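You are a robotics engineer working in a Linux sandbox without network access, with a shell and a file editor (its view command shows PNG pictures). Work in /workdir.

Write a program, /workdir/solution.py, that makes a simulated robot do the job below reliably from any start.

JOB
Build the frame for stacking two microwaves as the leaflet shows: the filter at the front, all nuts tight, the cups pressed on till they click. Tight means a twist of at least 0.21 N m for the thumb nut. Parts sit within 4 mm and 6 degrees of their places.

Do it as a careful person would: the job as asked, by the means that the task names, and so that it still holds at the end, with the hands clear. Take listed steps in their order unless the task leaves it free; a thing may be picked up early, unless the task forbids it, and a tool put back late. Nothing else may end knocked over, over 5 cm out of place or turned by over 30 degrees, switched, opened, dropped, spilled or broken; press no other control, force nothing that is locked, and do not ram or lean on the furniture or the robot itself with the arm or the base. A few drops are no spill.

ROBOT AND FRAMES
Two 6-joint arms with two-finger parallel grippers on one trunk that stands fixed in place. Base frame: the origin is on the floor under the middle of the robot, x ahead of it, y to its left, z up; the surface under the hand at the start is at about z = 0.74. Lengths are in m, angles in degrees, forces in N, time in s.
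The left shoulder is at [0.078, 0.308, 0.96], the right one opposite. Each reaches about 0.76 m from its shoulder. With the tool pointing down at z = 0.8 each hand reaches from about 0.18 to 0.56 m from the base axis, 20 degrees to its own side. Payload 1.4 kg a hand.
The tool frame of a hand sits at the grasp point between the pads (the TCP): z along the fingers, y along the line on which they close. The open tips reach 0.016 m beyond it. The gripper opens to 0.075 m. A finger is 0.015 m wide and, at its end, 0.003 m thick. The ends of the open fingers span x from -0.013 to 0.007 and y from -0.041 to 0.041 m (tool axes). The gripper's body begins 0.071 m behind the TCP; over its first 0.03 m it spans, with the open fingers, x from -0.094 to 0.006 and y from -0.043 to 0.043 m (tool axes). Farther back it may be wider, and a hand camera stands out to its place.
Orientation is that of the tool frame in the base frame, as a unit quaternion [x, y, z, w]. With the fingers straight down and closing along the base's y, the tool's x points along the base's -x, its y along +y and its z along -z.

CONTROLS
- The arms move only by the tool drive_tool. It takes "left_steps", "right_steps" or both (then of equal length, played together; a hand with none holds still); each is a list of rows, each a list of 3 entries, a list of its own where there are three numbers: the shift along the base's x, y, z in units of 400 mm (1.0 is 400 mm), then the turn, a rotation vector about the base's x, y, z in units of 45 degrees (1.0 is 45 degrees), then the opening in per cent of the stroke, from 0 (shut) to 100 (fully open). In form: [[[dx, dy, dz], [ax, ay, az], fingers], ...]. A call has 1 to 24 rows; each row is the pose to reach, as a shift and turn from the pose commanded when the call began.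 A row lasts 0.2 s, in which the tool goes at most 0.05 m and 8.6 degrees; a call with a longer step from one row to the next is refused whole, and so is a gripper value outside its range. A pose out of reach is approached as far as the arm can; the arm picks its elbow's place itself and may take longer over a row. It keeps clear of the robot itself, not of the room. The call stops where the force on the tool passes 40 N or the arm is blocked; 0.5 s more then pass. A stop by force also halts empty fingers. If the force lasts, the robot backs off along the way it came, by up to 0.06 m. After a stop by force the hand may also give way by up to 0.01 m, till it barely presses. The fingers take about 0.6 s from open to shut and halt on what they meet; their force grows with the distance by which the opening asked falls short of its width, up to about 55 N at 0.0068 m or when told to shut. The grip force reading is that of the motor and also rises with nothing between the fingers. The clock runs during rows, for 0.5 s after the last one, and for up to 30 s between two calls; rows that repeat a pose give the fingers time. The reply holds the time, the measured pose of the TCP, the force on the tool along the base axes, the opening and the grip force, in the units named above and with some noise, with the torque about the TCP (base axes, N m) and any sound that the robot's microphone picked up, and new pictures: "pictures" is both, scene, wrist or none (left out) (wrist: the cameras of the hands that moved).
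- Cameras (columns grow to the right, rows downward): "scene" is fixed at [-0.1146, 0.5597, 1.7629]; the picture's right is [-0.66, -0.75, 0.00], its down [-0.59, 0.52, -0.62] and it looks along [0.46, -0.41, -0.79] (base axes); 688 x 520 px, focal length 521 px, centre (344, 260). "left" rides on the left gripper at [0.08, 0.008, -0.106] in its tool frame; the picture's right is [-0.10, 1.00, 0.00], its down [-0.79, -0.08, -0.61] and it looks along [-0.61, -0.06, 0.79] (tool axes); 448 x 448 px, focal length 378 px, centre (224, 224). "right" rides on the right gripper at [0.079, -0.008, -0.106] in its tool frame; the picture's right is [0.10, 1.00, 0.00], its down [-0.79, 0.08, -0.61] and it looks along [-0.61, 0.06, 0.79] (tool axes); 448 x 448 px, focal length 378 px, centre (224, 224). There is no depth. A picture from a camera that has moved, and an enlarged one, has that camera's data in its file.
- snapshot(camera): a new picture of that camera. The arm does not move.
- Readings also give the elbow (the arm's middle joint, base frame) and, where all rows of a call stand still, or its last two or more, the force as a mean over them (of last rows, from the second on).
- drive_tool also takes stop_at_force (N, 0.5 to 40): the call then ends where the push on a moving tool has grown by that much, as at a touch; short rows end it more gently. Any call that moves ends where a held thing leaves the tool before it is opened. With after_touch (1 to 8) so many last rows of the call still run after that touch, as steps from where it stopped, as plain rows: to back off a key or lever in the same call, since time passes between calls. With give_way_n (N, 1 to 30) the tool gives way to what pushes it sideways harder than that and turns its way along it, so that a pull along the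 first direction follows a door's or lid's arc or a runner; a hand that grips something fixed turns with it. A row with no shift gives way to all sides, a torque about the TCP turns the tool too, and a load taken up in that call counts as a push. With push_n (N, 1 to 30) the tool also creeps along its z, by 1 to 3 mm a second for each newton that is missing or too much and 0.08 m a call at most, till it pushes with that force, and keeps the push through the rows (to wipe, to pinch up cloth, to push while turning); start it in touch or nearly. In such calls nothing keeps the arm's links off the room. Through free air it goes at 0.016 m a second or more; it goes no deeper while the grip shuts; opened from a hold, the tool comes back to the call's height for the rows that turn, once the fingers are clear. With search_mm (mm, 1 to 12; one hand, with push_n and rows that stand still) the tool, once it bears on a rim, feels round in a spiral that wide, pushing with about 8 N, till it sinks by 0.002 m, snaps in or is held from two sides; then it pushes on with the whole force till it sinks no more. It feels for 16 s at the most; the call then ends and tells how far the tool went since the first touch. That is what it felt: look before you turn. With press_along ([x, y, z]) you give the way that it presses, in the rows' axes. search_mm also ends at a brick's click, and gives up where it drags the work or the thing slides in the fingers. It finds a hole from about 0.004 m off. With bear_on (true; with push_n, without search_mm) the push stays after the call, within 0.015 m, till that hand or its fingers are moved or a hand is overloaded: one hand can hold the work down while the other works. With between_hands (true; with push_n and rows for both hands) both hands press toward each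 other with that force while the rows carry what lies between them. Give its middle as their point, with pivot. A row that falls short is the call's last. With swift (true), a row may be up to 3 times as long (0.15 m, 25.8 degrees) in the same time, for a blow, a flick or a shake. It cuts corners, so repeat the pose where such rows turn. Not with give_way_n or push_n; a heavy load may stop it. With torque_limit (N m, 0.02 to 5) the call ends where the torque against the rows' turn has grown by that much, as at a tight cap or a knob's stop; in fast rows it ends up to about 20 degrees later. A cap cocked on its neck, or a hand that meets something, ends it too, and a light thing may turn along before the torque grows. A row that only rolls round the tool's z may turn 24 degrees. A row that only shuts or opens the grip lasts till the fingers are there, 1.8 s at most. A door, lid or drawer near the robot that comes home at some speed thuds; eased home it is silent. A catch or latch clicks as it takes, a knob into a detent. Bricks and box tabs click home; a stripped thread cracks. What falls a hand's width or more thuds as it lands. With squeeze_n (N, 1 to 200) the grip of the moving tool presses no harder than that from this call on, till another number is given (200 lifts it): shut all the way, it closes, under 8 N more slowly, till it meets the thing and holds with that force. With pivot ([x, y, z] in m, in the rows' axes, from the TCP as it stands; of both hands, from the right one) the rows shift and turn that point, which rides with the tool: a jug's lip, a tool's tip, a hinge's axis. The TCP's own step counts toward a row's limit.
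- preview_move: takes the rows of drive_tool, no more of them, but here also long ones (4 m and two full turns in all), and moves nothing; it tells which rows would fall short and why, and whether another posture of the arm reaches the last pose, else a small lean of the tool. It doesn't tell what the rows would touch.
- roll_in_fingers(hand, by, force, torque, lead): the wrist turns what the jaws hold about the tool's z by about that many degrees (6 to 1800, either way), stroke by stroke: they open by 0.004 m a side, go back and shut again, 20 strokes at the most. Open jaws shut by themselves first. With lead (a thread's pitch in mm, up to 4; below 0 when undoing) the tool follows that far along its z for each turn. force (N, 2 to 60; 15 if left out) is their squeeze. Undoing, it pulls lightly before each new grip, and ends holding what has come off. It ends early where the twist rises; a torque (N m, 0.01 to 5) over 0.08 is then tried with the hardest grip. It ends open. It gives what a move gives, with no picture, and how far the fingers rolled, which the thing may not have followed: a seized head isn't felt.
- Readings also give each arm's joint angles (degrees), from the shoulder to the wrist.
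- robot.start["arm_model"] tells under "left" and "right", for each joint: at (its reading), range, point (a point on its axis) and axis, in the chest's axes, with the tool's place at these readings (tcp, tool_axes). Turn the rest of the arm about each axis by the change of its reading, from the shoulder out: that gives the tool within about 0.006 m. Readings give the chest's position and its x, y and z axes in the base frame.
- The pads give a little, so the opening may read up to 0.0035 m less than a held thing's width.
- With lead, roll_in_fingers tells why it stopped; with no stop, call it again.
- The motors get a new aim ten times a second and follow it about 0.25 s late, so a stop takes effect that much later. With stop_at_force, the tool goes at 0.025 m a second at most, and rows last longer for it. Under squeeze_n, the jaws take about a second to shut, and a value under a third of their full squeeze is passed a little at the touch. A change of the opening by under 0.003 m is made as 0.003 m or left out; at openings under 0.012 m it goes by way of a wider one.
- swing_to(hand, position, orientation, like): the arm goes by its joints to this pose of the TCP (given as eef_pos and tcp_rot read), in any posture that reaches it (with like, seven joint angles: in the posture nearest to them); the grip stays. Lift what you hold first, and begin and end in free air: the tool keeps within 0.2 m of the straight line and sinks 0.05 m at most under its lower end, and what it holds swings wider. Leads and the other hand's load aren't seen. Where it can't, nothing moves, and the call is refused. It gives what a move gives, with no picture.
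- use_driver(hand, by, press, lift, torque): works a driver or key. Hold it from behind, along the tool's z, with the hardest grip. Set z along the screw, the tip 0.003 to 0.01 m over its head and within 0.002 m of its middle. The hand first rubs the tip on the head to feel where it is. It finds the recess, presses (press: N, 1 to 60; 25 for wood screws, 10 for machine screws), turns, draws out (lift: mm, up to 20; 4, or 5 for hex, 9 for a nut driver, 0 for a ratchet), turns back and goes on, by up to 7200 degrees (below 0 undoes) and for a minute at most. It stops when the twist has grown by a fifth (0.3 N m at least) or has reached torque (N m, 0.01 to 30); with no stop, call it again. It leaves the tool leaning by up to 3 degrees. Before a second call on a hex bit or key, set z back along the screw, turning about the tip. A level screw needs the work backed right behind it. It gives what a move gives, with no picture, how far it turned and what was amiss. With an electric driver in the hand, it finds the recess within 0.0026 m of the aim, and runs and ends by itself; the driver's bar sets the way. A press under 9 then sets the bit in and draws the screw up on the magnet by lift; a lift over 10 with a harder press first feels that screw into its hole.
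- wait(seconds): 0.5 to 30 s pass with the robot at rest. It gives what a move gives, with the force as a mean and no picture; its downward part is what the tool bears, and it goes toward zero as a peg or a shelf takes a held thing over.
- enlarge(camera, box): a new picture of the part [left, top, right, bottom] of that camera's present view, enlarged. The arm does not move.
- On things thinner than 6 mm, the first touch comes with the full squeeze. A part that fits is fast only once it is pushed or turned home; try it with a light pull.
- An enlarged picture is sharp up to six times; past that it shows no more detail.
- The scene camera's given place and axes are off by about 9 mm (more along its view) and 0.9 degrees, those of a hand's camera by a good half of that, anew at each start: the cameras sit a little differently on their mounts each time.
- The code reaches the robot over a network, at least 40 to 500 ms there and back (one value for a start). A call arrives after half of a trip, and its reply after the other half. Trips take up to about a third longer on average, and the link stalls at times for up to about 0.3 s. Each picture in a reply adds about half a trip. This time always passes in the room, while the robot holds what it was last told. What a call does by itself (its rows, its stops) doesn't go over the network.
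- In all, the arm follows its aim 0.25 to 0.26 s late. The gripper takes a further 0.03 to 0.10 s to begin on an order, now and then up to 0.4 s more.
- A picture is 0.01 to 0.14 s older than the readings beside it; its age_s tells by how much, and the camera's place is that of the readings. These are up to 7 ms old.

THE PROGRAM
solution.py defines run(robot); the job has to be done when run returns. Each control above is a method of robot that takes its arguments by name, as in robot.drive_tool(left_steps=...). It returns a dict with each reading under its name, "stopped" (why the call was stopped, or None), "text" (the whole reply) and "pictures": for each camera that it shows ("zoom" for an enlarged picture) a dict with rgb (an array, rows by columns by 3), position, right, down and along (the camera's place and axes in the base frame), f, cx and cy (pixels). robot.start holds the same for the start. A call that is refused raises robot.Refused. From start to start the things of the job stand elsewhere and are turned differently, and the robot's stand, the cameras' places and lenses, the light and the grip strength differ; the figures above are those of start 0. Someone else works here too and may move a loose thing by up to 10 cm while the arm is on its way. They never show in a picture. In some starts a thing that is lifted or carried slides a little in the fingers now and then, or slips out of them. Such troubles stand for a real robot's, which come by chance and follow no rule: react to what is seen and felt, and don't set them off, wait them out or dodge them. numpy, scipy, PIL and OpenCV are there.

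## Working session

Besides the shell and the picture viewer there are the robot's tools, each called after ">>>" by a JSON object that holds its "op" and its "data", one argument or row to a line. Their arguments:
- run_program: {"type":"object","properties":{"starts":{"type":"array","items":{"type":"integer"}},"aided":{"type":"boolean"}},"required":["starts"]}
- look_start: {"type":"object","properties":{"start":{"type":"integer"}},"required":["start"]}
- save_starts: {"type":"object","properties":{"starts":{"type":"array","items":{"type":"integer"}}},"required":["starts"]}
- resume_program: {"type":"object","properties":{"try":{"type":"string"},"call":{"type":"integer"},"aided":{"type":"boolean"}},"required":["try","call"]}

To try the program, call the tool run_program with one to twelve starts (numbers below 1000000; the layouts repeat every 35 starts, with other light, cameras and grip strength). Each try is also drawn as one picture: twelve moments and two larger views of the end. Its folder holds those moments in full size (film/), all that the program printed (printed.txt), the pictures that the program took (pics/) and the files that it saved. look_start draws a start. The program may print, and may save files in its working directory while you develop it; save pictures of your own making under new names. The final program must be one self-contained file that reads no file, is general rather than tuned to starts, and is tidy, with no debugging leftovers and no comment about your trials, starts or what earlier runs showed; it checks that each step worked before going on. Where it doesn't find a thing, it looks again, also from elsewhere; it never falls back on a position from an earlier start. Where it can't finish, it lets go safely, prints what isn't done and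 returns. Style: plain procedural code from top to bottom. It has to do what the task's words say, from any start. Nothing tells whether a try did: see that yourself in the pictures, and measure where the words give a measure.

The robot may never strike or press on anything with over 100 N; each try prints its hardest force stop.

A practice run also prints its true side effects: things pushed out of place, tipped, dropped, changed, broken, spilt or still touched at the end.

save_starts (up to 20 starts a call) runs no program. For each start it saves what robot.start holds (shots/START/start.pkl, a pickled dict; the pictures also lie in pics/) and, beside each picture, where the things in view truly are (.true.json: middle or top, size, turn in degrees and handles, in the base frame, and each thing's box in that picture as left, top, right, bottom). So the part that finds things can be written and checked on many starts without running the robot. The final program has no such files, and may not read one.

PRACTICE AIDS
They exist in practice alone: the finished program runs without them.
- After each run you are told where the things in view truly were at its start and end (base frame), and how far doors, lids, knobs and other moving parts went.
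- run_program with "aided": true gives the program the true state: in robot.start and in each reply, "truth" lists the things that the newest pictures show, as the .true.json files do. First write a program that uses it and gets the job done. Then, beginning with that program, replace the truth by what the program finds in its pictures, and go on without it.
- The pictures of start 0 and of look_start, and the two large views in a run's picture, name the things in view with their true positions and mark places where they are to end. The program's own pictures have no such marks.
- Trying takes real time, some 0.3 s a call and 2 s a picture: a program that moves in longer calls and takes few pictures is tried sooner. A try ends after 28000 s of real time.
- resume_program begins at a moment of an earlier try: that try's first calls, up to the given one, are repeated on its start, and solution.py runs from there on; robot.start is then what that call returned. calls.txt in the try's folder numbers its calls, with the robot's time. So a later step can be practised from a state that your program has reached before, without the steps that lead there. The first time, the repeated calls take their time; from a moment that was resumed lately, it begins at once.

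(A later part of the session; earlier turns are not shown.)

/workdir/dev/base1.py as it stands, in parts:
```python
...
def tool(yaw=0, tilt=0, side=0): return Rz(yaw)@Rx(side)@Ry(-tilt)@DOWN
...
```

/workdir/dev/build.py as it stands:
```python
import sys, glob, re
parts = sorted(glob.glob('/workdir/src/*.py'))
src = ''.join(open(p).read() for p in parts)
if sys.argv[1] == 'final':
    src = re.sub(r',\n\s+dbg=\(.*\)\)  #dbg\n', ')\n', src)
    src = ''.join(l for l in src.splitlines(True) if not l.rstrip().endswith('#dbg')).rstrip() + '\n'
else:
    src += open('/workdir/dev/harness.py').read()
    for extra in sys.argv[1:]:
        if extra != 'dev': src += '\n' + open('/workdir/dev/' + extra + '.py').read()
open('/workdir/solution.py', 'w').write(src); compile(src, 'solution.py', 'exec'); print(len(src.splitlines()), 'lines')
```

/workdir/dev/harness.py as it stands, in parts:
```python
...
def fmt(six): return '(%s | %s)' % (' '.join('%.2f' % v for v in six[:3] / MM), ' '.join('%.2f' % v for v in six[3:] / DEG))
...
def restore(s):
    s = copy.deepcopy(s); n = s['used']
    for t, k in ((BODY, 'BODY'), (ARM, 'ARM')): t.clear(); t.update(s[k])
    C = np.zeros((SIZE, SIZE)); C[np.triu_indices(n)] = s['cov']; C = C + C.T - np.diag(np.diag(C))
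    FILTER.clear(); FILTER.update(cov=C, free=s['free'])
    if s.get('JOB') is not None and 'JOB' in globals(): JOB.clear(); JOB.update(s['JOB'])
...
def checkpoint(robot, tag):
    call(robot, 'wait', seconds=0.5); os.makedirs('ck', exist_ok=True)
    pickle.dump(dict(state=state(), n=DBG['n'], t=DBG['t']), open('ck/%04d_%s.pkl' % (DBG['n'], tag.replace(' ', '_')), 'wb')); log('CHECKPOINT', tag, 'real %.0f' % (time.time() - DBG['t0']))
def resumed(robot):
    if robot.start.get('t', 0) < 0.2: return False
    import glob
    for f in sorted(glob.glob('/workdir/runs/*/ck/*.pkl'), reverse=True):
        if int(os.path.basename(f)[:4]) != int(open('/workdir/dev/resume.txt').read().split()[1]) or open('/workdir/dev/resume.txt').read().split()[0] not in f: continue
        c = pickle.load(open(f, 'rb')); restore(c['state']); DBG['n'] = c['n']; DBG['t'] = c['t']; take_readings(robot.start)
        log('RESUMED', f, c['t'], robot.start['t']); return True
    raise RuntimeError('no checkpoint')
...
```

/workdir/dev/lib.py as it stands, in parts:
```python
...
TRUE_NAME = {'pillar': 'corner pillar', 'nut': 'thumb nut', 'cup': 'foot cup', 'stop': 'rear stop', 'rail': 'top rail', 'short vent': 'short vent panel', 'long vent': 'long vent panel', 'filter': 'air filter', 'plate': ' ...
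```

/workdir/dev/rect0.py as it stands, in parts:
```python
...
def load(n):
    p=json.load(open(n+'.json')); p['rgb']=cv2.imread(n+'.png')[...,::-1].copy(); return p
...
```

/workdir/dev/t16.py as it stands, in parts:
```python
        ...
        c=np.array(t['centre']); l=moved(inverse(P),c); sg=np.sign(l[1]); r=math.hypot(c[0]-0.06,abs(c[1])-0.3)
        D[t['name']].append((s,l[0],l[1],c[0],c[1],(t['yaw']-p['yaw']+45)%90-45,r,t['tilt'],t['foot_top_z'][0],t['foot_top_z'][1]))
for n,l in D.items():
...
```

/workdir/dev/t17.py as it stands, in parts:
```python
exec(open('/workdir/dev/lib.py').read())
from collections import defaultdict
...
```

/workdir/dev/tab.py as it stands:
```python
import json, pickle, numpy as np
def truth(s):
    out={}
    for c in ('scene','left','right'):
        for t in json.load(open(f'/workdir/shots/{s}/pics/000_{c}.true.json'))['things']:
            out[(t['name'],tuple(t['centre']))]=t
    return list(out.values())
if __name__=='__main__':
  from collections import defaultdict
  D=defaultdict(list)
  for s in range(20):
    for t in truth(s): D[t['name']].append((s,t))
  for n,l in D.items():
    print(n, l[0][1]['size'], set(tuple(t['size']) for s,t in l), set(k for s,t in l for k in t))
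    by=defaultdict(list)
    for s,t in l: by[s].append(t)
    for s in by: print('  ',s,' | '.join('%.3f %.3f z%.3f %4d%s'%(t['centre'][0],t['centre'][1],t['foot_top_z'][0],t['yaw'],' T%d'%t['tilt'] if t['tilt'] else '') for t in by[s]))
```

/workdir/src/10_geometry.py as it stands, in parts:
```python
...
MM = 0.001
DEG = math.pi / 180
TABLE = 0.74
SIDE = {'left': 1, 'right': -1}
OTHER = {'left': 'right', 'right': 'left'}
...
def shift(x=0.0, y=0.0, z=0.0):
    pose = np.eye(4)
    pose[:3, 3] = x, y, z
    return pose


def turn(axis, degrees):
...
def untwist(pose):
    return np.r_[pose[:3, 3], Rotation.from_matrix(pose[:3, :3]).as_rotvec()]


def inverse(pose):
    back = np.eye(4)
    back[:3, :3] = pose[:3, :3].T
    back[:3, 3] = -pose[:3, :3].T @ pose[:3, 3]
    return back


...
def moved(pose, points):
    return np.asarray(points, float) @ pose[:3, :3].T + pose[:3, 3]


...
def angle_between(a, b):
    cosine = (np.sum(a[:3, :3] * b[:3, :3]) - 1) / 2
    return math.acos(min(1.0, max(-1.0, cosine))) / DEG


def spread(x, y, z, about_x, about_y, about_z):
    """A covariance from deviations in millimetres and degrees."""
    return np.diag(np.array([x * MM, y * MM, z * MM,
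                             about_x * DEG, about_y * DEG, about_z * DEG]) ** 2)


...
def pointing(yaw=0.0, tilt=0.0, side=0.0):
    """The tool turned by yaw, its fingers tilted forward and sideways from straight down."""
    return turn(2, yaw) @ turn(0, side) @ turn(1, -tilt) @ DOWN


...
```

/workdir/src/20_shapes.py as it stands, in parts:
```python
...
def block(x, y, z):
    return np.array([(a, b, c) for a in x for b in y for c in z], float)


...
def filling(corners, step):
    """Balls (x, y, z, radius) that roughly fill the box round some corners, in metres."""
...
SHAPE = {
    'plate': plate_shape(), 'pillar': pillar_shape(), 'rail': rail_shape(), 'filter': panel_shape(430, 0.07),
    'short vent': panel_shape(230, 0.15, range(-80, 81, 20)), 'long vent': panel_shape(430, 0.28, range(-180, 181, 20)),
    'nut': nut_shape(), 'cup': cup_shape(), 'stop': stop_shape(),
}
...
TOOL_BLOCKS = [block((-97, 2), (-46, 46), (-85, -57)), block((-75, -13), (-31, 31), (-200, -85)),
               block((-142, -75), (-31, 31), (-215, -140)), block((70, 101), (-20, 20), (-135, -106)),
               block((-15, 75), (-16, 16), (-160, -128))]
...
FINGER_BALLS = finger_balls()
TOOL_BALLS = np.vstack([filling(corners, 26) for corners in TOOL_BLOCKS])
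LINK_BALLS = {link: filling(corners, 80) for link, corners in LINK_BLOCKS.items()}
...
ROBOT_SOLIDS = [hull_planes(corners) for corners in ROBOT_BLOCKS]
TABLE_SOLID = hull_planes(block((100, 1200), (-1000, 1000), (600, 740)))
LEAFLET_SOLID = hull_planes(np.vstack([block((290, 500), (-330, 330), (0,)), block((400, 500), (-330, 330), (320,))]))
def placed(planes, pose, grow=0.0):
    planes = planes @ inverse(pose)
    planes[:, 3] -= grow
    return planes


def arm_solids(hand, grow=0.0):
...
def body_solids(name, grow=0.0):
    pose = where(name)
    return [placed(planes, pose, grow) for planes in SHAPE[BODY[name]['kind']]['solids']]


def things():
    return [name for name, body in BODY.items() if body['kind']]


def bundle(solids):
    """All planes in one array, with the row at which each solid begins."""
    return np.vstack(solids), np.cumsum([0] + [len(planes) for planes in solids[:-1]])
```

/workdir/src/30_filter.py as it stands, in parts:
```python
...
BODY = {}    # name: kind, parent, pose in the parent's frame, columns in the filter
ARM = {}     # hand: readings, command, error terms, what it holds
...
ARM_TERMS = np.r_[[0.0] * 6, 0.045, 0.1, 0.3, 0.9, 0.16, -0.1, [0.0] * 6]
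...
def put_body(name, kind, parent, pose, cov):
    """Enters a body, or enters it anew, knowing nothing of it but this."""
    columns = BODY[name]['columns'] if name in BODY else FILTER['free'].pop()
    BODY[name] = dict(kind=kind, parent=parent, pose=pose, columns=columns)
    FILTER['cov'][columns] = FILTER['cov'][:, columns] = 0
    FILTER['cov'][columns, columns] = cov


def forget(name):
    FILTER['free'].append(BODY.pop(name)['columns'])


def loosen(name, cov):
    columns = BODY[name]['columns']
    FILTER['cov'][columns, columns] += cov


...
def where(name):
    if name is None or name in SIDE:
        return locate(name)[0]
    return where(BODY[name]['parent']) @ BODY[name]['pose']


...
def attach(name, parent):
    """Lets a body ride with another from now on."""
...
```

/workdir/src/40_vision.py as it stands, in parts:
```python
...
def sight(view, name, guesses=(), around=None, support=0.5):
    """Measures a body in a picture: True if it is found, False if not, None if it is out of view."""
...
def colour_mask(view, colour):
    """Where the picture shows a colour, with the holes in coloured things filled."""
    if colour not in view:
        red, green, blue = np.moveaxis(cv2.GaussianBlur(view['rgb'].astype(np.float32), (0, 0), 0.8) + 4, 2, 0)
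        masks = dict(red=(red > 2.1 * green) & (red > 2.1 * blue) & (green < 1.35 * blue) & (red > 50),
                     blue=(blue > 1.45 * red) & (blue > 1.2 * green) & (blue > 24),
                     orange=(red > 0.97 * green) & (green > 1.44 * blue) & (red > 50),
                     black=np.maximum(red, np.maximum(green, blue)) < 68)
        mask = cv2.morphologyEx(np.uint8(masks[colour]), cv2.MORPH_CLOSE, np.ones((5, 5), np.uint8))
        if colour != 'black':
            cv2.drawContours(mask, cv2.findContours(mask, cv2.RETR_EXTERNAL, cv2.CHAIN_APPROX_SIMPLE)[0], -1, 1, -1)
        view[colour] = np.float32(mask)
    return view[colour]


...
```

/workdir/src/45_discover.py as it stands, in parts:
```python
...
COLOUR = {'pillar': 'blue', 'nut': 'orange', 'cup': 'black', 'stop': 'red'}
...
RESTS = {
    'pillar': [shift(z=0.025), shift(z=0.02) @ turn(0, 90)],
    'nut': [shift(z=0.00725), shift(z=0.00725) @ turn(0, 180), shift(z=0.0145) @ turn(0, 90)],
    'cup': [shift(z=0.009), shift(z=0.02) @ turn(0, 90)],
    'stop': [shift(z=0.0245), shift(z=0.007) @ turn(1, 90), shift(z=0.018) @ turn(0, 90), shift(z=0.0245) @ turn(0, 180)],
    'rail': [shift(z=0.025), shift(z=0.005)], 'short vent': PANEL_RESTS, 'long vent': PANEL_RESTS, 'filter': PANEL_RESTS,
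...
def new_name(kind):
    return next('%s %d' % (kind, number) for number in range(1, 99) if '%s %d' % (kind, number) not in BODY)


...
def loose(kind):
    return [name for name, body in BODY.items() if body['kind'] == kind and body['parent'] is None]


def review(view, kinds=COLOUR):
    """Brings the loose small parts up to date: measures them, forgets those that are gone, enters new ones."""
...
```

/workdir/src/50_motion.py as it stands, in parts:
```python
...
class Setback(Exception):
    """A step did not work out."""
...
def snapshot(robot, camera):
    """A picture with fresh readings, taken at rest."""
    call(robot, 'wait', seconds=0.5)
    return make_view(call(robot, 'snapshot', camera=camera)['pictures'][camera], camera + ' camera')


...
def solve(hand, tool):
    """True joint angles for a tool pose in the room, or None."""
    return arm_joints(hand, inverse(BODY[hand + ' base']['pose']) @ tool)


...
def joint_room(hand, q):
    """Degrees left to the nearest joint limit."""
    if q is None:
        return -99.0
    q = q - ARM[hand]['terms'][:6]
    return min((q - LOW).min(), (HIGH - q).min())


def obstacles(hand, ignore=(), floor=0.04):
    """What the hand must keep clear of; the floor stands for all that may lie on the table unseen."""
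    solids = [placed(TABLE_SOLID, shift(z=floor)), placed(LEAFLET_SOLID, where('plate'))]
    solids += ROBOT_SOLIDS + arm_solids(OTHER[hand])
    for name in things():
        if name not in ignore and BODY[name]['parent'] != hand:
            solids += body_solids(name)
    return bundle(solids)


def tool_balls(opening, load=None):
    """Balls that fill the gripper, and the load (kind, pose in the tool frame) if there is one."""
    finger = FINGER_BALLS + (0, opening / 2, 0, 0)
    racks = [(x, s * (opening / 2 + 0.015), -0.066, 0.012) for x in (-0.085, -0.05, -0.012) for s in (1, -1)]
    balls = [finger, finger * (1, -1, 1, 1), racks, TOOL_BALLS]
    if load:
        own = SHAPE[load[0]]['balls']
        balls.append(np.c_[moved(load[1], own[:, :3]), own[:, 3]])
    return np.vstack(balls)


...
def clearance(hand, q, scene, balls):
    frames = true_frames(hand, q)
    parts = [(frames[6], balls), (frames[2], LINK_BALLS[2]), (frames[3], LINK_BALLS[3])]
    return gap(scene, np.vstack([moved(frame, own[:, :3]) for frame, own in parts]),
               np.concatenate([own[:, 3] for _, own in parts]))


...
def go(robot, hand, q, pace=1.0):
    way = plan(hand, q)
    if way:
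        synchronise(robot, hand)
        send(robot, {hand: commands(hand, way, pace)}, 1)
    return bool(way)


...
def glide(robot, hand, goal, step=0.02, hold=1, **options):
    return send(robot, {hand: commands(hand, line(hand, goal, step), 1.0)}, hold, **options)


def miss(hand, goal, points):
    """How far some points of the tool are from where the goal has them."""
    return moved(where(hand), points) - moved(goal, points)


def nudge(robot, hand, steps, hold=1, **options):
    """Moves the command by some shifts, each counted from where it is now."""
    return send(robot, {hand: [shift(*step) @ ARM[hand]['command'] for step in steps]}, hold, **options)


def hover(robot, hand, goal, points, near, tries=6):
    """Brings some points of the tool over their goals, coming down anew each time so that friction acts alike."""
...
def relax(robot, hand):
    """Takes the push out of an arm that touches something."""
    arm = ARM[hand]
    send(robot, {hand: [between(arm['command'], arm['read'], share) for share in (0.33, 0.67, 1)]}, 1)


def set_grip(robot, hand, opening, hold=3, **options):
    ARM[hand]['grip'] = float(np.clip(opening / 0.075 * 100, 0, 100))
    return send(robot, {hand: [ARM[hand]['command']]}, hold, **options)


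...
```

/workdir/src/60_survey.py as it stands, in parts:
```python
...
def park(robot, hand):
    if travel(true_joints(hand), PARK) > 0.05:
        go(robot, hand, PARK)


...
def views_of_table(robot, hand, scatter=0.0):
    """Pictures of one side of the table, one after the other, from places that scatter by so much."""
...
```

```bash
cd /workdir; python3 - <<'E'
s=open('src/40_vision.py').read()
s=s.replace("black=np.maximum(red, np.maximum(green, blue)) < 68)","black=np.maximum(red, np.maximum(green, blue)) < max(62, 0.48 * np.median(red[:len(red) // 3])))")
open('src/40_vision.py','w').write(s)
s=open('src/20_shapes.py').read()
s=s.replace("TOOL_BALLS = np.vstack([filling(corners, 26) for corners in TOOL_BLOCKS])","TOOL_BALLS = np.vstack([filling(corners, 26) for corners in TOOL_BLOCKS]) + (0, 0, 0, 0.004)")
open('src/20_shapes.py','w').write(s)
E
cat > src/70_grasps.py <<'E'
# ---------------------------------------------------------------- choosing grasps

def grip(point, widths, depths, squeeze, yaws, flips=(0,)):
    """The point gripped, the width for each closing direction, the point's depths beyond the TCP, and the symmetries."""
    return dict(point=np.array(point) * MM, widths={yaw: width * MM for yaw, width in widths.items()},
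                depths=np.array(depths) * MM, squeeze=squeeze,
                twins=[turn(2, yaw) @ turn(0, flip) for yaw in yaws for flip in flips])


ROUND, SQUARE, OBLONG = range(0, 360, 15), range(0, 360, 90), (0, 180)
PANEL_GRIP = grip((0, 0, 14), dict.fromkeys(OBLONG, 3), (4, 9), 55, OBLONG)
GRIP = {
    'pillar': grip((0, 0, 0), dict.fromkeys(SQUARE, 40), (10, 4, 16, 22), 30, SQUARE, OBLONG),
    'nut': grip((0, 0, 2), dict.fromkeys(ROUND, 29), (9, 12, 14), 20, ROUND),
    'cup': grip((0, 0, 0), dict.fromkeys(ROUND, 40), (9, 12, 14), 25, ROUND),
    'stop': grip((0, 0, 12), {0: 36, 90: 14, 180: 36, 270: 14}, (6, 10, 13), 25, OBLONG),
    'rail': grip((13, 0, 0), dict.fromkeys(OBLONG, 45), (4, 9, 12), 55, (0,)),
    'short vent': PANEL_GRIP, 'long vent': PANEL_GRIP, 'filter': PANEL_GRIP,
}
PANELS = ('short vent', 'long vent', 'filter')
FINGER_ROOM = 0.007
# How high a part is lifted over its place before it goes down.
RISE = {'pillar': 0.095, 'rail': 0.045, 'nut': 0.04, 'cup': 0.035, 'stop': 0.035, **dict.fromkeys(PANELS, 0.065)}


def leanings(kind, pose, most):
    """A pose with the cost nil, and for a panel the poses that it can be leant into, with their costs."""
    hinge = shift(*GRIP[kind]['point'])
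    leans = range(-most, most + 1, 3) if kind in PANELS else (0,)
    return [(abs(lean) / 4, pose @ hinge @ turn(0, lean) @ inverse(hinge)) for lean in leans]


def effort(hand, tool, rise):
    """How awkward it is for an arm to hold this pose and to rise from it."""
    steepness = math.acos(min(1.0, max(-1.0, -tool[2, 2]))) / DEG
    room = joint_room(hand, solve(hand, tool)) if steepness < 75 else 0
    if room > 2.5:
        room = min(room, joint_room(hand, solve(hand, shift(z=rise) @ tool)))
    return (steepness / 40) ** 2 + (6 / room) ** 2 if room > 2.5 else math.inf


def best_pose(hand, choices, grasp, opening, scene, rise, limit=math.inf):
    """Of some (cost, pose) of a part, the cheapest that the hand can hold it in; (limit, None) if none is under the limit."""
    best, balls = (limit, None), tool_balls(opening)
    rated = [(cost + effort(hand, pose @ grasp, rise), pose) for cost, pose in choices if cost < limit]
    for cost, pose in sorted(rated, key=lambda entry: entry[0]):
        if cost >= best[0] - 0.05:
            break
        room = clearance(hand, solve(hand, pose @ grasp), scene, balls)
        if room > MM:
            room = min(room, clearance(hand, solve(hand, shift(z=rise) @ pose @ grasp), scene, balls))
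        if room > MM and cost + (2.5 * MM / room) ** 2 < best[0]:
            best = cost + (2.5 * MM / room) ** 2, pose
    return best


def goal_choices(name, place):
    """The poses in which a part may go to its place on the plate; a long one is best not swung round."""
    kind = BODY[name]['kind']
    twins = [where('plate') @ place @ twin for twin in GRIP[kind]['twins']]
    return [(cost + angle_between(twin, where(name)) / (20 if kind in PANELS else 900), pose)
            for twin in twins for cost, pose in leanings(kind, twin, 15)]


def relay_choices(name, place):
    """Poses in which a small part may be put down on the plate to be taken anew, the more like its place the better."""
    kind = BODY[name]['kind']
    side = np.sign(place[1, 3])
    choices = []
    for number, rest in enumerate(RESTS[kind][:3] if kind == 'stop' else RESTS[kind][:1]):
        for yaw in range(0, 360, 30):
            for twin in GRIP[kind]['twins'][:2]:
                turned = turn(2, yaw) @ rest @ twin
                if number:
                    cost = 6 + turned[0, 2] - 0.5 * side * turned[1, 2]
                else:
                    cost = min(angle_between(turned, other) for other in GRIP[kind]['twins']) / 45
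                choices += [(cost + more, where('plate') @ shift(x, side * y, 3 * MM) @ turned)
                            for more, x, y in ((0, 0.03, 0.08), (0.5, 0.0, -0.08), (0.3, -0.02, 0.13))]
    return choices


def choose_grasp(name, place, hands):
    """The hand, its pose and the part's width there, for a grasp that serves the place or else a relay."""
    kind, pose = BODY[name]['kind'], where(name)
    own, lowest = GRIP[kind], moved(pose, SHAPE[kind]['corners'])[:, 2].min()
    starts = leanings(kind, pose, 48)
    grasps = [(0.15 * rank + 0.3 * (width < max(own['widths'].values())), width,
               shift(*own['point']) @ pointing(yaw, tilt) @ shift(z=-depth))
              for yaw, width in own['widths'].items() for tilt in np.arange(-180, 180, 7.5)
              for rank, depth in enumerate(own['depths'])]
    for ends in [goal_choices] + [relay_choices] * (kind in COLOUR):
        best, choices = (math.inf, None), ends(name, place)
        for hand in hands:
            scene = obstacles(hand, [name], float(np.clip(lowest - TABLE, 0, 0.008)), False)
            rated = [(cost + min(more + effort(hand, start @ grasp, 0.06) for more, start in starts)
                      + angle_between(pose @ grasp, where(hand)) / 300, cost, width, grasp)
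                     for cost, width, grasp in grasps if (pose @ grasp)[2, 2] < -0.2]
            for least, cost, width, grasp in sorted(rated, key=lambda entry: entry[0]):
                if least >= best[0]:
                    break
                cost += angle_between(pose @ grasp, where(hand)) / 300
                first, start = best_pose(hand, starts, grasp, width + 2 * FINGER_ROOM, scene, 0.06, best[0] - cost)
                if start is not None:
                    last, end = best_pose(hand, choices, grasp, width + 0.008, scene, RISE[kind], best[0] - cost - first)
                    if end is not None:
                        best = cost + first + last, (hand, start @ grasp, inverse(grasp), width)
        dbg_log('grasp', name, ends.__name__, '%.2f' % best[0], best[1] and (best[1][0], 'steep %.0f' % (math.acos(-best[1][1][2, 2]) / DEG), best[1][3], (best[1][2][:3, 3] / MM).round(), solve(best[1][0], best[1][1]).round()))  #dbg
        if best[1]:
            return best[1]
    return None


E
python3 - <<'E'
s=open('/workdir/src/50_motion.py').read()
s=s.replace('''def obstacles(hand, ignore=(), floor=0.04):''','''def obstacles(hand, ignore=(), floor=0.04, other_arm=True):''')
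s=s.replace('''    solids += ROBOT_SOLIDS + arm_solids(OTHER[hand])
    for name in things():''','''    solids += ROBOT_SOLIDS + (arm_solids(OTHER[hand]) if other_arm else [])
    for name in things():''')
open('/workdir/src/50_motion.py','w').write(s)
E
cat > dev/t18.py <<'E'
import sys
exec(open('/workdir/dev/lib.py').read())
def dbg_log(*a): OUT.append('%s%s' % ('' if a[2]=='goal_choices' else 'R', a[3]) + (' '+a[4][1][6:] if a[4] else ''))
c=pickle.load(open(_g.glob('/workdir/runs/022_start0/ck/*surveyed*')[0],'rb'))
K={v:k for k,v in TRUE_NAME.items()}
for s in map(int,sys.argv[1:]):
    restore(c['state']); T=start_truth(s); t0=time.time()
    for n in things(): forget(n)
    for h in SIDE: BODY[h+' base']['pose']=np.eye(4); ARM[h]['terms']=ARM_TERMS.copy()
    for t in T:
        k=K[t['name']]; yaw=t['yaw']
        if k=='plate': put_body('plate',k,None,shift(*t['centre'][:2],TABLE)@turn(2,(yaw+45)%90-45),spread(*[1]*6)); continue
        P=shift(*t['centre'])
        if k in('rail','short vent'): P=P@turn(2,(yaw+45)%90-45)@(shift(-0.0137,0,-0.0035) if k=='rail' else np.eye(4))
        elif k in PANELS: P=P@turn(2,(yaw+45)%90+45)
        elif k=='stop' and t['tilt']>45: P=P@turn(2,yaw)@(turn(1,90) if t['foot_top_z'][1]-t['foot_top_z'][0]<0.025 else turn(0,90))
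        else: P=P@turn(2,yaw)
        put_body(new_name(k),k,None,P,spread(*[1]*6))
    steps=[('pillar',shift(x,y*.23,.028)) for y in(1,-1) for x in(.13,-.13)]+[('long vent',shift(.13,0,.027)@turn(2,90))]+[('short vent',shift(0,y*.23,.027)) for y in(1,-1)]+[('filter',shift(-.13,0,.027)@turn(2,90))]
    steps+=[('rail',shift(0,y*.23,.058)) for y in(1,-1)]+[('nut',shift(x,y*.23,.07)) for y in(1,-1) for x in(.13,-.13)]+[('cup',shift(x,y*.23,.072)) for y in(1,-1) for x in(.18,-.18)]+[('stop',shift(.21675,y*.23,.0785)) for y in(1,-1)]
    line_=[]
    for k,pl in steps:
        G=where('plate')@pl; L=[n for n in loose(k) if k in ('long vent','filter') or where(n)[1,3]*pl[1,3]>0]; OUT=[]
        if L:
            n=min(L,key=lambda n:np.linalg.norm((where(n)-G)[:3,3]*(1,2,0))); choose_grasp(n,pl,[h for h in SIDE if SIDE[h]*pl[1,3]>=0]); line_.append(k[0]+':'+'/'.join(OUT))
        else: n=new_name(k)
        put_body(n,k,'plate',pl,spread(*[1]*6))
    print(s,'%.0fs'%(time.time()-t0),'  '.join(line_),flush=True)
E
(timeout 560 python3 dev/t18.py 0 1 2 3 4 5 6 7 8 9 > /tmp/a.txt 2>&1 & timeout 560 python3 dev/t18.py 10 11 12 13 14 15 16 17 18 19 > /tmp/b.txt 2>&1; wait); cat /tmp/a.txt /tmp/b.txt
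```

```text
0 5s p:2.31 38  p:1.38 23  p:1.55 30  p:0.71 15  l:18.14 60  s:0.60 8  s:0.45 8  f:0.44 0  r:0.77 8  r:0.52 8  n:1.81 23  n:0.85 0  c:2.97 38  s:3.03 45  s:3.07 45
1 4s p:0.79 0  p:0.50 0  p:0.96 23  p:0.32 8  l:10.23 44  s:0.83 8  s:0.57 8  f:1.05 0  r:0.75 8  r:0.49 8  n:1.08 0  n:0.84 0  c:1.67 23  s:inf/R5.90 60  s:1.99 38
2 4s p:1.14 15  p:0.74 8  p:2.80 45  p:0.32 0  l:9.78 55  s:0.65 0  s:0.38 8  f:0.89 0  r:0.72 0  r:0.49 8  n:1.25 8  n:0.84 0  c:2.24 30  s:inf/R3.73 45  s:inf/R1.75 30
3 4s p:0.93 15  p:0.88 15  p:inf/Rinf  p:0.31 0  l:8.33 28  s:0.54 8  s:0.37 8  f:0.76 8  r:0.72 0  r:0.49 8  n:1.36 8  n:0.88 0  c:2.29 30  s:inf/R2.08 30  s:inf/R6.63 0
4 5s p:1.62 30  p:0.50 0  p:1.95 38  p:inf/R2.88 45  l:10.03 37  s:0.64 0  s:0.37 0  f:0.37 0  r:0.69 0  r:0.44 0  n:1.14 0  n:0.80 0  c:1.68 23  s:1.71 30  s:inf/R1.57 30
5 4s p:0.88 15  p:1.13 15  p:1.15 23  p:0.31 0  l:9.05 38  s:0.63 8  s:0.42 0  f:0.54 0  r:0.71 0  r:0.51 0  n:1.31 8  n:0.92 0  c:1.94 23  s:inf/Rinf  s:2.73 45
6 5s p:0.84 0  p:0.80 8  p:1.42 15  p:1.02 15  l:7.41 53  s:0.46 0  s:0.64 8  f:6.23 21  r:0.67 0  r:0.48 0  n:1.23 0  n:0.84 0  c:1.63 15  c:0.86 0  s:1.77 30
7 5s p:0.62 0  p:1.47 23  p:0.60 15  p:0.32 0  l:7.24 36  s:0.57 0  s:0.43 0  f:5.72 18  r:0.68 0  r:0.44 0  n:0.96 0  n:0.90 0  c:1.21 0  s:1.29 23  s:inf/Rinf
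8 4s p:1.21 23  p:0.63 0  p:2.73 45  p:0.38 0  l:14.79 44  s:0.65 8  s:0.92 23  f:0.30 0  r:0.78 8  r:1.05 23  n:1.67 23  n:0.88 0  c:2.35 30  s:4.30 53  s:2.78 45
9 5s p:4.20 30  p:0.69 0  p:inf/Rinf  p:0.30 0  l:12.36 52  s:0.67 0  s:0.23 0  f:0.78 0  r:0.74 0  r:0.44 0  n:1.50 8  n:0.82 0  c:2.26 30  s:2.57 38  s:1.84 30
10 4s p:0.86 15  p:0.64 0  p:1.30 23  p:0.35 8  l:11.45 57  s:0.67 0  s:0.36 0  f:0.59 0  r:0.69 0  r:0.48 0  n:1.17 8  n:0.85 0  c:1.81 23  s:2.22 38  s:2.18 38
11 4s p:0.82 15  p:0.46 0  p:1.36 30  p:0.70 15  l:7.61 35  s:0.53 0  s:0.35 0  f:0.23 0  r:0.69 0  r:0.46 0  n:1.24 8  n:0.81 0  c:1.81 23  s:inf/Rinf  s:3.74 53
12 4s p:2.46 38  p:1.41 23  p:3.76 53  p:0.55 8  l:16.06 44  s:0.61 8  s:0.46 8  f:0.37 0  r:0.76 8  r:0.55 8  n:1.73 23  n:0.90 0  c:2.49 30  s:2.98 45  s:3.87 53
13 4s p:1.13 15  p:1.03 15  p:1.63 30  p:0.33 0  l:9.39 55  s:0.60 8  s:0.25 0  f:0.35 0  r:0.76 8  r:0.46 0  n:1.11 0  n:0.90 0  c:1.71 23  s:inf/R1.83 23  s:1.96 38
14 4s p:1.00 15  p:1.45 23  p:0.71 15  p:0.33 0  l:5.95 23  s:0.64 8  s:0.48 0  f:2.06 6  r:0.71 0  r:0.46 0  n:1.21 0  n:0.89 0  c:1.80 23  s:inf/R5.38 53  s:2.07 38
15 4s p:2.55 23  p:1.93 30  p:1.50 30  p:1.48 30  l:7.21 30  s:0.61 0  s:0.26 8  f:1.56 3  r:0.73 0  r:0.44 0  n:1.56 23  n:0.81 0  c:2.22 30  s:2.21 38  s:inf/Rinf
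16 5s p:1.06 15  p:1.74 30  p:0.50 8  p:0.69 15  l:5.94 53  s:0.59 8  s:0.31 0  f:8.00 28  r:0.75 8  r:0.42 0  n:0.94 0  n:0.86 0  c:1.23 15  c:0.93 0  s:1.18 23
17 4s p:inf/Rinf  p:0.76 0  p:0.77 15  p:0.30 0  l:7.98 32  s:0.60 0  s:0.31 0  f:1.98 10  r:0.70 0  r:0.47 0  n:1.19 8  n:0.87 0  c:1.83 23  s:2.40 38  s:2.01 38
18 5s p:0.94 15  p:1.94 30  p:1.45 30  p:0.72 15  l:6.50 39  s:0.57 0  s:0.44 0  r:0.68 0  r:0.45 0  n:1.01 0  n:1.13 0  c:1.29 15  c:0.86 0  s:inf/R0.65 0  s:1.23 23
19 5s p:1.24 15  p:0.43 0  p:0.96 15  p:1.45 30  l:11.58 43  s:0.66 0  s:0.38 8  f:0.65 0  r:0.72 0  r:0.49 8  n:1.28 15  n:0.82 0  c:2.21 30  s:inf/R9.39 23  s:2.11 38
```

```bash
cd /workdir; python3 - <<'E'
s=open('src/70_grasps.py').read()
a=s.index('def grip('); b=s.index("PANELS = ")
s=s[:a]+'''def grip(kind, point, yaws, bites, squeeze, turns, flips=(0,)):
    """All grasps round a point of a part, as (cost, width, tool pose), with the squeeze and the part's symmetries."""
    form, grasps = SHAPE[kind], []
    for yaw, tilt in block(yaws, np.arange(-180, 180, 7.5), (0,))[:, :2]:
        aim = shift(*np.array(point) * MM) @ pointing(yaw, tilt)
        planes = placed(form['solids'][0], inverse(aim))
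        entry = min(offset / normal for normal, offset in planes[:, 2:] if normal < -1e-6)
        width = np.ptp(moved(inverse(aim), form['corners'])[:, 1])
        askew = 0 if turns is ROUND else abs((yaw + 45) % 90 - 45) / 5
        grasps += [(askew + 0.1 * rank ** 2, width, aim @ shift(z=bite * MM - entry - FINGERTIP))
                   for rank, bite in enumerate(bites)]
    return dict(point=np.array(point) * MM, grasps=grasps, squeeze=squeeze,
                twins=[turn(2, yaw) @ turn(0, flip) for yaw in turns for flip in flips])


FINGERTIP = 0.016
ROUND, SQUARE, OBLONG = range(0, 360, 15), range(0, 360, 90), (0, 180)
GRIP = {
    'pillar': grip('pillar', (0, 0, 0), ROUND, (30, 22, 15, 10), 30, SQUARE, OBLONG),
    'nut': grip('nut', (0, 0, 2), ROUND, (12, 9, 7), 20, ROUND),
    'cup': grip('cup', (0, 0, 0), ROUND, (16, 13, 10), 25, ROUND),
    'stop': grip('stop', (0, 0, 13), ROUND, (20, 15, 11, 8), 25, OBLONG),
    'rail': grip('rail', (13, 0, 0), OBLONG, (17, 12, 9), 55, (0,)),
    **{kind: grip(kind, (0, 0, 14), OBLONG, (22, 17), 55, OBLONG) for kind in ('short vent', 'long vent', 'filter')},
}
'''+s[b:]
a=s.index('def choose_grasp')
s=s[:a]+'''def choose_grasp(name, hands, ends, coming=()):
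    """The hand, its pose and the part's pose and width in it, for the best grasp that also serves one of the ends."""
    kind, pose = BODY[name]['kind'], where(name)
    lowest = moved(pose, SHAPE[kind]['corners'])[:, 2].min()
    starts, best = leanings(kind, pose, 48), (math.inf, None)
    for hand in hands:
        scene = bundle(fixtures(hand, [name], float(np.clip(lowest - TABLE, 0, 0.008))) + list(coming))
        grasps = [(cost + angle_between(pose @ grasp, where(hand)) / 300, width, grasp)
                  for cost, width, grasp in GRIP[kind]['grasps'] if (pose @ grasp)[2, 2] < -0.2]
        least = [cost + min(more + effort(hand, start @ grasp, 0.06) for more, start in starts) for cost, _, grasp in grasps]
        for index in np.argsort(least):
            cost, width, grasp = grasps[index]
            if least[index] >= best[0]:
                break
            first, start = best_pose(hand, starts, grasp, width + 2 * FINGER_ROOM, scene, 0.06, best[0] - cost)
            if start is not None:
                last, end = best_pose(hand, ends, grasp, width + 0.008, scene, RISE[kind], best[0] - cost - first)
                if end is not None:
                    best = cost + first + last, (hand, start @ grasp, inverse(grasp), width)
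    dbg_log('grasp', name, len(ends), '%.1f' % best[0], best[1] and (best[1][0], 'steep %.0f' % (math.acos(-best[1][1][2, 2]) / DEG), round(best[1][3] / MM), (best[1][2][:3, 3] / MM).round(), solve(best[1][0], best[1][1]).round()))  #dbg
    return best[1]


'''
open('src/70_grasps.py','w').write(s)
s=open('src/50_motion.py').read()
a=s.index('def obstacles'); b=s.index('def tool_balls')
s=s[:a]+'''def fixtures(hand, ignore=(), floor=0.04):
    """The solids that a hand must keep clear of; the floor stands for all that may lie on the table unseen."""
    solids = [placed(TABLE_SOLID, shift(z=floor)), placed(LEAFLET_SOLID, where('plate'))] + ROBOT_SOLIDS
    for name in things():
        if name not in ignore and BODY[name]['parent'] != hand:
            solids += body_solids(name)
    return solids


def obstacles(hand):
    return bundle(fixtures(hand) + arm_solids(OTHER[hand]))


'''+s[b:]
open('src/50_motion.py','w').write(s)
s=open('dev/t18.py').read()
s=s.replace("""OUT.append('%s%s' % ('' if a[2]=='goal_choices' else 'R', a[3]) + (' '+a[4][1][6:] if a[4] else ''))""","""OUT.append(a[3] + (' %s w%d'%(a[4][1][6:],a[4][2]) if a[4] else ''))""")
s=s.replace("""    line_=[]
""","""    line_=[]
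    coming=[placed(pl_,where('plate')@pl) for k,pl in steps[:-2] for pl_ in SHAPE[k]['solids']]
    for k,pl in steps[-2:]:
        L=[n for n in loose(k) if where(n)[1,3]*pl[1,3]>0]; OUT=[]; H=[h for h in SIDE if SIDE[h]*pl[1,3]>=0]
        if L: choose_grasp(L[0],H,goal_choices(L[0],pl),coming) or choose_grasp(L[0],SIDE,relay_choices(L[0],pl)); line_.append('S:'+'/'.join(OUT))
""")
s=s.replace("""choose_grasp(n,pl,[h for h in SIDE if SIDE[h]*pl[1,3]>=0]); line_""","""choose_grasp(n,[h for h in SIDE if SIDE[h]*pl[1,3]>=0],goal_choices(n,pl)) or choose_grasp(n,SIDE,relay_choices(n,pl)); line_""").replace("for k,pl in steps:\n","for k,pl in steps[:4]:\n")
open('dev/t18.py','w').write(s)
E
(timeout 560 python3 dev/t18.py 0 1 2 3 4 5 6 7 8 9 > /tmp/a.txt 2>&1 & timeout 560 python3 dev/t18.py 10 11 12 13 14 15 16 17 18 19 > /tmp/b.txt 2>&1; wait); cat /tmp/a.txt /tmp/b.txt
```

```text
0 3s S:3.0 45 w35  S:3.1 45 w35  p:2.3 38 w40  p:1.3 23 w40  p:1.5 30 w40  p:0.7 15 w40
1 3s S:7.1 60 w35  S:2.0 38 w35  p:0.8 15 w40  p:0.5 0 w40  p:0.9 23 w40  p:0.3 8 w40
2 4s S:inf/3.0 45 w13  S:6.3 38 w37  p:1.1 15 w40  p:0.7 8 w40  p:2.3 38 w40  p:0.3 0 w40
3 4s S:9.1 45 w37  S:inf/6.7 0 w35  p:0.9 15 w40  p:0.9 15 w40  p:7.4 53 w49  p:0.3 0 w40
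4 3s S:1.7 30 w35  S:8.6 38 w37  p:1.6 30 w40  p:0.5 0 w40  p:1.9 38 w40  p:5.7 38 w49
5 4s S:inf/5.4 53 w35  S:3.4 38 w35  p:0.8 15 w40  p:1.1 15 w40  p:1.1 23 w40  p:0.3 0 w40
6 2s S:1.8 30 w35  p:0.8 0 w40  p:0.8 8 w40  p:1.1 15 w40  p:1.0 23 w40
7 3s S:1.3 23 w35  S:5.5 38 w37  p:0.6 0 w40  p:1.5 23 w40  p:0.6 15 w40  p:0.3 0 w40
8 3s S:7.1 53 w37  S:4.0 45 w35  p:1.1 23 w40  p:0.6 0 w40  p:2.2 38 w40  p:0.4 0 w40
9 3s S:2.6 38 w35  S:1.7 30 w35  p:2.1 23 w40  p:0.7 0 w40  p:6.6 45 w49  p:0.3 0 w40
10 3s S:2.2 38 w35  S:2.2 38 w35  p:0.8 15 w40  p:0.6 0 w40  p:1.2 23 w40  p:0.3 8 w40
11 3s S:10.1 53 w29  S:5.8 45 w37  p:0.8 15 w40  p:0.4 0 w40  p:1.3 23 w40  p:0.7 15 w40
12 3s S:3.0 45 w35  S:3.9 53 w35  p:2.4 38 w40  p:1.3 23 w40  p:3.8 53 w40  p:0.5 8 w40
13 3s S:6.5 38 w37  S:2.0 38 w35  p:1.2 15 w40  p:1.0 15 w40  p:1.5 30 w40  p:0.3 0 w40
14 3s S:10.6 53 w37  S:2.1 38 w35  p:1.0 15 w40  p:1.4 23 w40  p:0.7 15 w40  p:0.3 0 w40
15 4s S:2.2 38 w35  S:inf/9.3 17 w22  p:2.3 23 w40  p:1.9 30 w40  p:1.4 30 w40  p:1.5 30 w40
16 2s S:1.2 23 w35  p:1.0 15 w40  p:1.7 30 w40  p:0.5 8 w40  p:0.7 15 w40
17 3s S:2.2 30 w35  S:2.0 38 w35  p:4.4 45 w40  p:0.7 0 w40  p:0.8 15 w40  p:0.3 0 w40
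18 3s S:4.7 23 w22  S:1.2 23 w35  p:0.9 15 w40  p:1.9 30 w40  p:1.4 30 w40  p:0.7 15 w40
19 4s S:inf/8.6 23 w35  S:2.1 38 w35  p:1.2 15 w40  p:0.4 0 w40  p:0.9 15 w40  p:1.5 30 w40
```

```bash
cd /workdir; cat > src/80_handling.py <<'E'
# ---------------------------------------------------------------- picking up and putting down

def register(view):
    """Ties a picture to the plate and to what is built on it."""
    sight(view, 'plate', support=0.7)
    for name in things():
        if BODY[name]['parent'] == 'plate':
            sight(view, name, support=0.65)


def nearest(kind, point, reach=math.inf):
    """The loose part of a kind that is nearest to a point, those on the same side first; or None."""
    distances = {name: np.linalg.norm((where(name)[:3, 3] - point) * (1, 2, 0)) for name in loose(kind)}
    return min((name for name in distances if distances[name] < reach), key=distances.get, default=None)


def inspect(view, name):
    """Fits a loose part anew from a close view; gives the name that it then has."""
    kind, point = BODY[name]['kind'], where(name)[:3, 3]
    if kind not in COLOUR:
        sight(view, name)
        return name
    forget(name)
    register(view)
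    review(view)
    name = nearest(kind, point, 0.06)
    if not name:
        raise Setback('a %s is not where it was' % kind)
    return name


def open_up(robot, hand):
    if ARM[hand]['grip'] < 100 and not ARM[hand]['held']:
        set_grip(robot, hand, 0.075, 0)


def move(robot, hand, tool):
    """Goes to a tool pose through free air, with the other hand out of the way if need be."""
    q = solve(hand, tool)
    if q is None or not go(robot, hand, q):
        park(robot, OTHER[hand])
        if q is None or not go(robot, hand, q):
            raise Setback('the %s hand finds no way' % hand)


def withdraw(robot, hand, height):
    """Lifts the tool straight up as far as it can, up to a height."""
    for share in (1, 0.7, 0.4, 0.2):
        goal = shift(z=height * share) @ where(hand)
        if joint_room(hand, solve(hand, goal)) > -1:
            return glide(robot, hand, goal, 0.012)


def pick(robot, name, place, hands, relay=False):
    """Takes up a part with a grasp that serves its place, or else a relay; gives the hand that holds it."""
    kind = BODY[name]['kind']
    for attempt in range(5):
        choice = not relay and choose_grasp(name, hands, goal_choices(name, place))
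        choice = choice or kind in COLOUR and choose_grasp(name, SIDE, relay_choices(name, place))
        if not choice:
            raise Setback('a %s is out of reach' % kind)
        hand, tool, inside, width = choice
        above = shift(z=0.06) @ tool
        if attempt and np.abs(miss(hand, above, (0, 0, 0))).max() < 0.02 and angle_between(where(hand), above) < 12:
            break
        park(robot, OTHER[hand])
        open_up(robot, hand)
        move(robot, hand, above)
        name = inspect(snapshot(robot, hand), name)
    ARM[hand]['grip'] = min(100, (width + 2 * FINGER_ROOM) / 0.075 * 100)
    glide(robot, hand, shift(z=0.045) @ tool, 0.01)
    glide(robot, hand, tool, 0.008)
    hover(robot, hand, tool, [(0, 0, FINGERTIP)], 1.8 * MM, 2)
    set_grip(robot, hand, 0, 2, squeeze_n=GRIP[kind]['squeeze'])
    dbg_log('closed', name, '%.1f of %.1f' % (ARM[hand]['opening'] / MM, width / MM), ARM[hand]['squeeze'], fmt(untwist(inverse(tool) @ where(hand))))  #dbg
    if ARM[hand]['opening'] < max(0.6 * width - 2 * MM, 1.2 * MM):
        set_grip(robot, hand, width + 2 * FINGER_ROOM, 1)
        withdraw(robot, hand, 0.06)
        forget(name)
        raise Setback('the fingers missed a %s' % kind)
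    unsure = spread(3, 3, 3, 6, 6, 8) if kind in COLOUR else spread(2.5, 0.5, 2.5, 1, 2, 0.5)
    put_body(name, kind, hand, inside, unsure)
    ARM[hand]['held'] = name
    withdraw(robot, hand, max(0.06, RISE[kind]))
    dbg_log('lifted', (ARM[hand]['read'] - ARM[hand]['command'])[:3, 3] / MM, miss(hand, shift(z=max(0.06, RISE[kind])) @ tool, (0, 0, 0)) / MM, ARM[hand]['force'])  #dbg
    measure_held(robot, hand, hand if kind in COLOUR else None)
    return hand


def measure_held(robot, hand, observer):
    """Makes sure that the hand still has its part, and measures it in the observer's picture."""
    name = ARM[hand]['held']
    kind = BODY[name]['kind']
    if ARM[hand]['opening'] < 1.2 * MM:
        ARM[hand]['held'] = None
        forget(name)
        raise Setback('a %s slipped out of the fingers' % kind)
    if observer:
        view = snapshot(robot, observer)
        register(view)
        for mm, degrees in ((0.2, 0.3), (2, 4), (5, 12)):
            loosen(name, spread(*[mm] * 3, *[degrees * (1 if kind in COLOUR else 0.3)] * 3))
            if sight(view, name, support=0.6) is not False:
                return
        raise Setback('the %s in the hand cannot be made out' % kind)


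def release(robot, hand, parent):
    """Lets go of a part that is borne by something else, and draws back; gives its name."""
    arm = ARM[hand]
    name = arm['held']
    attach(name, parent)
    arm['held'] = None
    relax(robot, hand)
    set_grip(robot, hand, arm['opening'] + 0.012, 1)
    loosen(name, spread(1.5, 1.5, 3, 2, 2, 3) if BODY[name]['kind'] in COLOUR else spread(1.5, 1, 5, 2, 0.7, 0.3))
    withdraw(robot, hand, 0.06)
    return name


def reachable_end(hand, choices):
    """Of some (cost, pose) for the held part, the best one, in the plate's frame; or None."""
    name = ARM[hand]['held']
    scene = bundle(fixtures(hand, floor=0.0))
    end = best_pose(hand, choices, inverse(BODY[name]['pose']), ARM[hand]['opening'] + 0.006, scene,
                    RISE[BODY[name]['kind']], slack=1.0)[1]
    return None if end is None else inverse(where('plate')) @ end


def tool_for(hand, end, height):
    """The tool pose that holds the part at a height over an end given in the plate's frame."""
    return shift(z=height) @ where('plate') @ end @ inverse(BODY[ARM[hand]['held']]['pose'])


def set_down(robot, hand, place):
    """Puts the held small part on a free spot of the plate."""
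    name = ARM[hand]['held']
    kind = BODY[name]['kind']
    end = reachable_end(hand, relay_choices(name, place))
    if end is None:
        raise Setback('there is no room to put down a %s' % kind)
    move(robot, hand, tool_for(hand, end, RISE[kind]))
    measure_held(robot, hand, hand)
    glide(robot, hand, tool_for(hand, end, 0.003), 0.008)
    hover(robot, hand, tool_for(hand, end, 0.003), [(0, 0, 0)], 3 * MM, 2)
    nudge(robot, hand, [(0, 0, -depth * MM) for depth in (2, 4, 6, 8)])
    release(robot, hand, None)


# ---------------------------------------------------------------- fitting a part to its place

# For each kind: the points that must meet their counterparts, how deep they go in, and how near they must be.
FIT = {
    'pillar': ([(0, 0, -25)], 8, 0.6), 'rail': ([(-130, 0, -5), (130, 0, -5)], 30, 0.9),
    'short vent': ([(-115, 0, -24), (115, 0, -24)], 50, 1.0), 'long vent': ([(-215, 0, -24), (215, 0, -24)], 50, 1.2),
    'filter': ([(-215, 0, -24), (215, 0, -24)], 50, 1.2),
    'cup': ([(0, 0, -9)], 7, 0.5), 'stop': ([(0, 0, -24.5)], 9, 0.6), 'nut': ([(0, 0, -7)], 20, 0.5),
}


def key_points(name, place):
    """A part's key points in its own frame, whichever way round it goes to its place."""
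    own = inverse(where('plate')) @ where(name)
    twin = min(GRIP[BODY[name]['kind']]['twins'], key=lambda twin: angle_between(place @ twin, own))
    points = np.array(FIT[BODY[name]['kind']][0]) * MM
    return moved(inverse(twin), points), moved(place, points), angle_between(place @ twin, own)


def offsets(name, place):
    """How far a part's key points are from their places, in the plate's axes."""
    points, targets, _ = key_points(name, place)
    return moved(inverse(where('plate')) @ where(name), points) - targets


def wiggle(robot, hand, radius):
    """Feels round in a spiral and comes back to its middle."""
    turns = np.linspace(0.1, 1, 23)
    nudge(robot, hand, [(radius * t * math.cos(18 * t), radius * t * math.sin(18 * t), 0) for t in turns] + [(0, 0, 0)], 0)


def lower_in(robot, hand, place, end, observer):
    """Brings the held part over its place and lets it in by a few millimetres; True if that worked."""
    name = ARM[hand]['held']
    _, depth, near = FIT[BODY[name]['kind']]
    for attempt in range(5):
        glide(robot, hand, tool_for(hand, end, (depth + 14) * MM), 0.01, 0)
        glide(robot, hand, tool_for(hand, end, (depth + 3) * MM), 0.004)
        measure_held(robot, hand, observer)
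        points = moved(BODY[name]['pose'], key_points(name, place)[0])
        hover(robot, hand, tool_for(hand, end, (depth + 3) * MM), points, near * MM)
        drop = offsets(name, place)[:, 2].max() - (depth - 12) * MM
        nudge(robot, hand, [(0, 0, -step) for step in np.linspace(0, drop, 8)[1:]])
        for radius in (4 * MM, 7 * MM, None):
            dbg_log('entered', (offsets(name, place) / MM).round(1).tolist(), ARM[hand]['force'])  #dbg
            if offsets(name, place)[:, 2].max() < (depth - 4.5) * MM:
                return True
            if radius:
                wiggle(robot, hand, radius)
    return False


def is_seated(name, place):
    return np.abs(offsets(name, place)).max() < 3 * MM and key_points(name, place)[2] < 5.5


def fit_small(robot, hand, place, end):
    name = ARM[hand]['held']
    kind = BODY[name]['kind']
    move(robot, hand, tool_for(hand, end, RISE[kind]))
    measure_held(robot, hand, hand)
    if not lower_in(robot, hand, place, end, hand):
        withdraw(robot, hand, RISE[kind])
        raise Setback('a %s does not go in' % kind)
    release(robot, hand, 'plate')
    view = snapshot(robot, hand)
    found = sight(view, name)
    register(view)
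    dbg_log('SEATED?', name, found, (offsets(name, place) / MM).round(1).tolist(), key_points(name, place)[2])  #dbg
    if not (found and is_seated(name, place)):
        attach(name, None)
        raise Setback('a %s does not sit in its place' % kind)
    return name


def install(robot, kind, place):
    """Fetches a part of a kind and fits it to a place on the plate; gives its name."""
    hands = [hand for hand in SIDE if SIDE[hand] * place[1, 3] >= 0]
    for _ in range(8):
        try:
            hand = next((hand for hand in SIDE if ARM[hand]['held']), None)
            if not hand:
                hand = pick(robot, find(robot, kind, place), place, hands)
            end = reachable_end(hand, goal_choices(ARM[hand]['held'], place))
            if end is None:
                set_down(robot, hand, place)
                continue
            return fit_small(robot, hand, place, end)
        except Setback as setback:
            dbg_log('SETBACK', setback)  #dbg
    raise Setback('a %s could not be fitted' % kind)


def find(robot, kind, place):
    point = (where('plate') @ place)[:3, 3]
    for scatter in (0.03, 0.06):
        if not nearest(kind, point, 0.9):
            for hand in sorted(SIDE, key=lambda hand: -SIDE[hand] * place[1, 3]):
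                if any(nearest(kind, point, 0.9) for _ in views_of_table(robot, hand, scatter)):
                    break
    name = nearest(kind, point)
    if not name:
        raise Setback('no %s is to be found' % kind)
    return name


E
python3 - <<'E'
s=open('/workdir/src/70_grasps.py').read()
s=s.replace('''def effort(hand, tool, rise):''','''def effort(hand, tool, rise, slack=0.0):''')
s=s.replace('''    room = joint_room(hand, solve(hand, tool)) if steepness < 75 else 0
    if room > 2.5:
        room = min(room, joint_room(hand, solve(hand, shift(z=rise) @ tool)))
    return (steepness / 40) ** 2 + (6 / room) ** 2 if room > 2.5 else math.inf''','''    room = joint_room(hand, solve(hand, tool)) + 3 * slack if steepness < 75 else 0
    if room > 3.5:
        room = min(room, joint_room(hand, solve(hand, shift(z=rise) @ tool)) + 3 * slack)
    return (steepness / 40) ** 2 + (6 / room) ** 2 if room > 3.5 else math.inf''')
s=s.replace("def best_pose(hand, choices, grasp, opening, scene, rise, limit=math.inf):","def best_pose(hand, choices, grasp, opening, scene, rise, limit=math.inf, slack=0.0):")
s=s.replace("effort(hand, pose @ grasp, rise), pose)","effort(hand, pose @ grasp, rise, slack), pose)")
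s=s.replace("balls = (limit, None), tool_balls(opening)","balls = (limit, None), tool_balls(opening) - (0, 0, 0, 2 * MM * slack)")
open('/workdir/src/70_grasps.py','w').write(s)
E
cat > dev/e12.py <<'E'
def run(robot):
    resumed(robot)
    for y in (0.23, -0.23):
        for x in (0.13, -0.13):
            install(robot, 'pillar', shift(x, y, 0.028))
    checkpoint(robot, 'pillars')
E
python3 dev/build.py e12; echo "022_start0 109" > dev/resume.txt
```

```text
1777 lines
```

>>> {"op": "resume_program", "data": {
  "try": "022_start0",
  "call": 109
}}

```text
start 0: the program ran to its end; ended at 325 s after 107 calls; force stops 0; side effects: none; picture: runs/023_start0/film.png
truly, at the start (base frame, m): stacking plate middle [0.495, 0.01, 0.781], turned -89.0 degrees; air filter middle [0.263, 0.022, 0.772], turned -94.0 degrees; short vent panel middle [0.488, 0.4, 0.772], turned 0.0 degrees; top rail middle [0.497, 0.325, 0.768], turned -90.0 degrees; rear stop middle [0.444, 0.512, 0.772], turned -13.0 degrees; corner pillar middle [0.485, 0.642, 0.765], turned 26.0 degrees; corner pillar middle [0.642, 0.497, 0.765], turned -77.0 degrees; long vent panel middle [0.706, -0.015, 0.772], turned -93.0 degrees; short vent panel middle [0.506, -0.382, 0.772], turned -2.0 degrees; top rail middle [0.518, -0.307, 0.768], turned -92.0 degrees; rear stop middle [0.259, -0.616, 0.764], turned -58.0 degrees; corner pillar middle [0.284, -0.382, 0.765], turned 95.0 degrees; corner pillar middle [0.461, -0.655, 0.765], turned 165.0 degrees; thumb nut middle [0.318, 0.565, 0.755], turned -48.0 degrees; foot cup middle [0.502, 0.556, 0.757], turned -90.0 degrees; thumb nut middle [0.394, 0.549, 0.755], turned 10.0 degrees
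truly, at the end (base frame, m): stacking plate middle [0.495, 0.01, 0.781], turned -89.0 degrees; air filter middle [0.263, 0.022, 0.772], turned -94.0 degrees; short vent panel middle [0.488, 0.4, 0.772], turned 0.0 degrees; top rail middle [0.497, 0.325, 0.768], turned -90.0 degrees; rear stop middle [0.444, 0.512, 0.772], turned -13.0 degrees; corner pillar middle [0.36, 0.237, 0.769], turned 1.0 degrees; corner pillar middle [0.619, 0.243, 0.769], turned -89.0 degrees; long vent panel middle [0.706, -0.015, 0.772], turned -93.0 degrees; short vent panel middle [0.506, -0.382, 0.772], turned -2.0 degrees; top rail middle [0.518, -0.307, 0.768], turned -92.0 degrees; rear stop middle [0.259, -0.616, 0.764], turned -58.0 degrees; corner pillar middle [0.63, -0.216, 0.769], turned -179.0 degrees; corner pillar middle [0.371, -0.223, 0.769], turned -179.0 degrees; thumb nut middle [0.318, 0.565, 0.755], turned -48.0 degrees; foot cup middle [0.502, 0.556, 0.757], turned -90.0 degrees; thumb nut middle [0.394, 0.549, 0.755], turned 10.0 degrees
```

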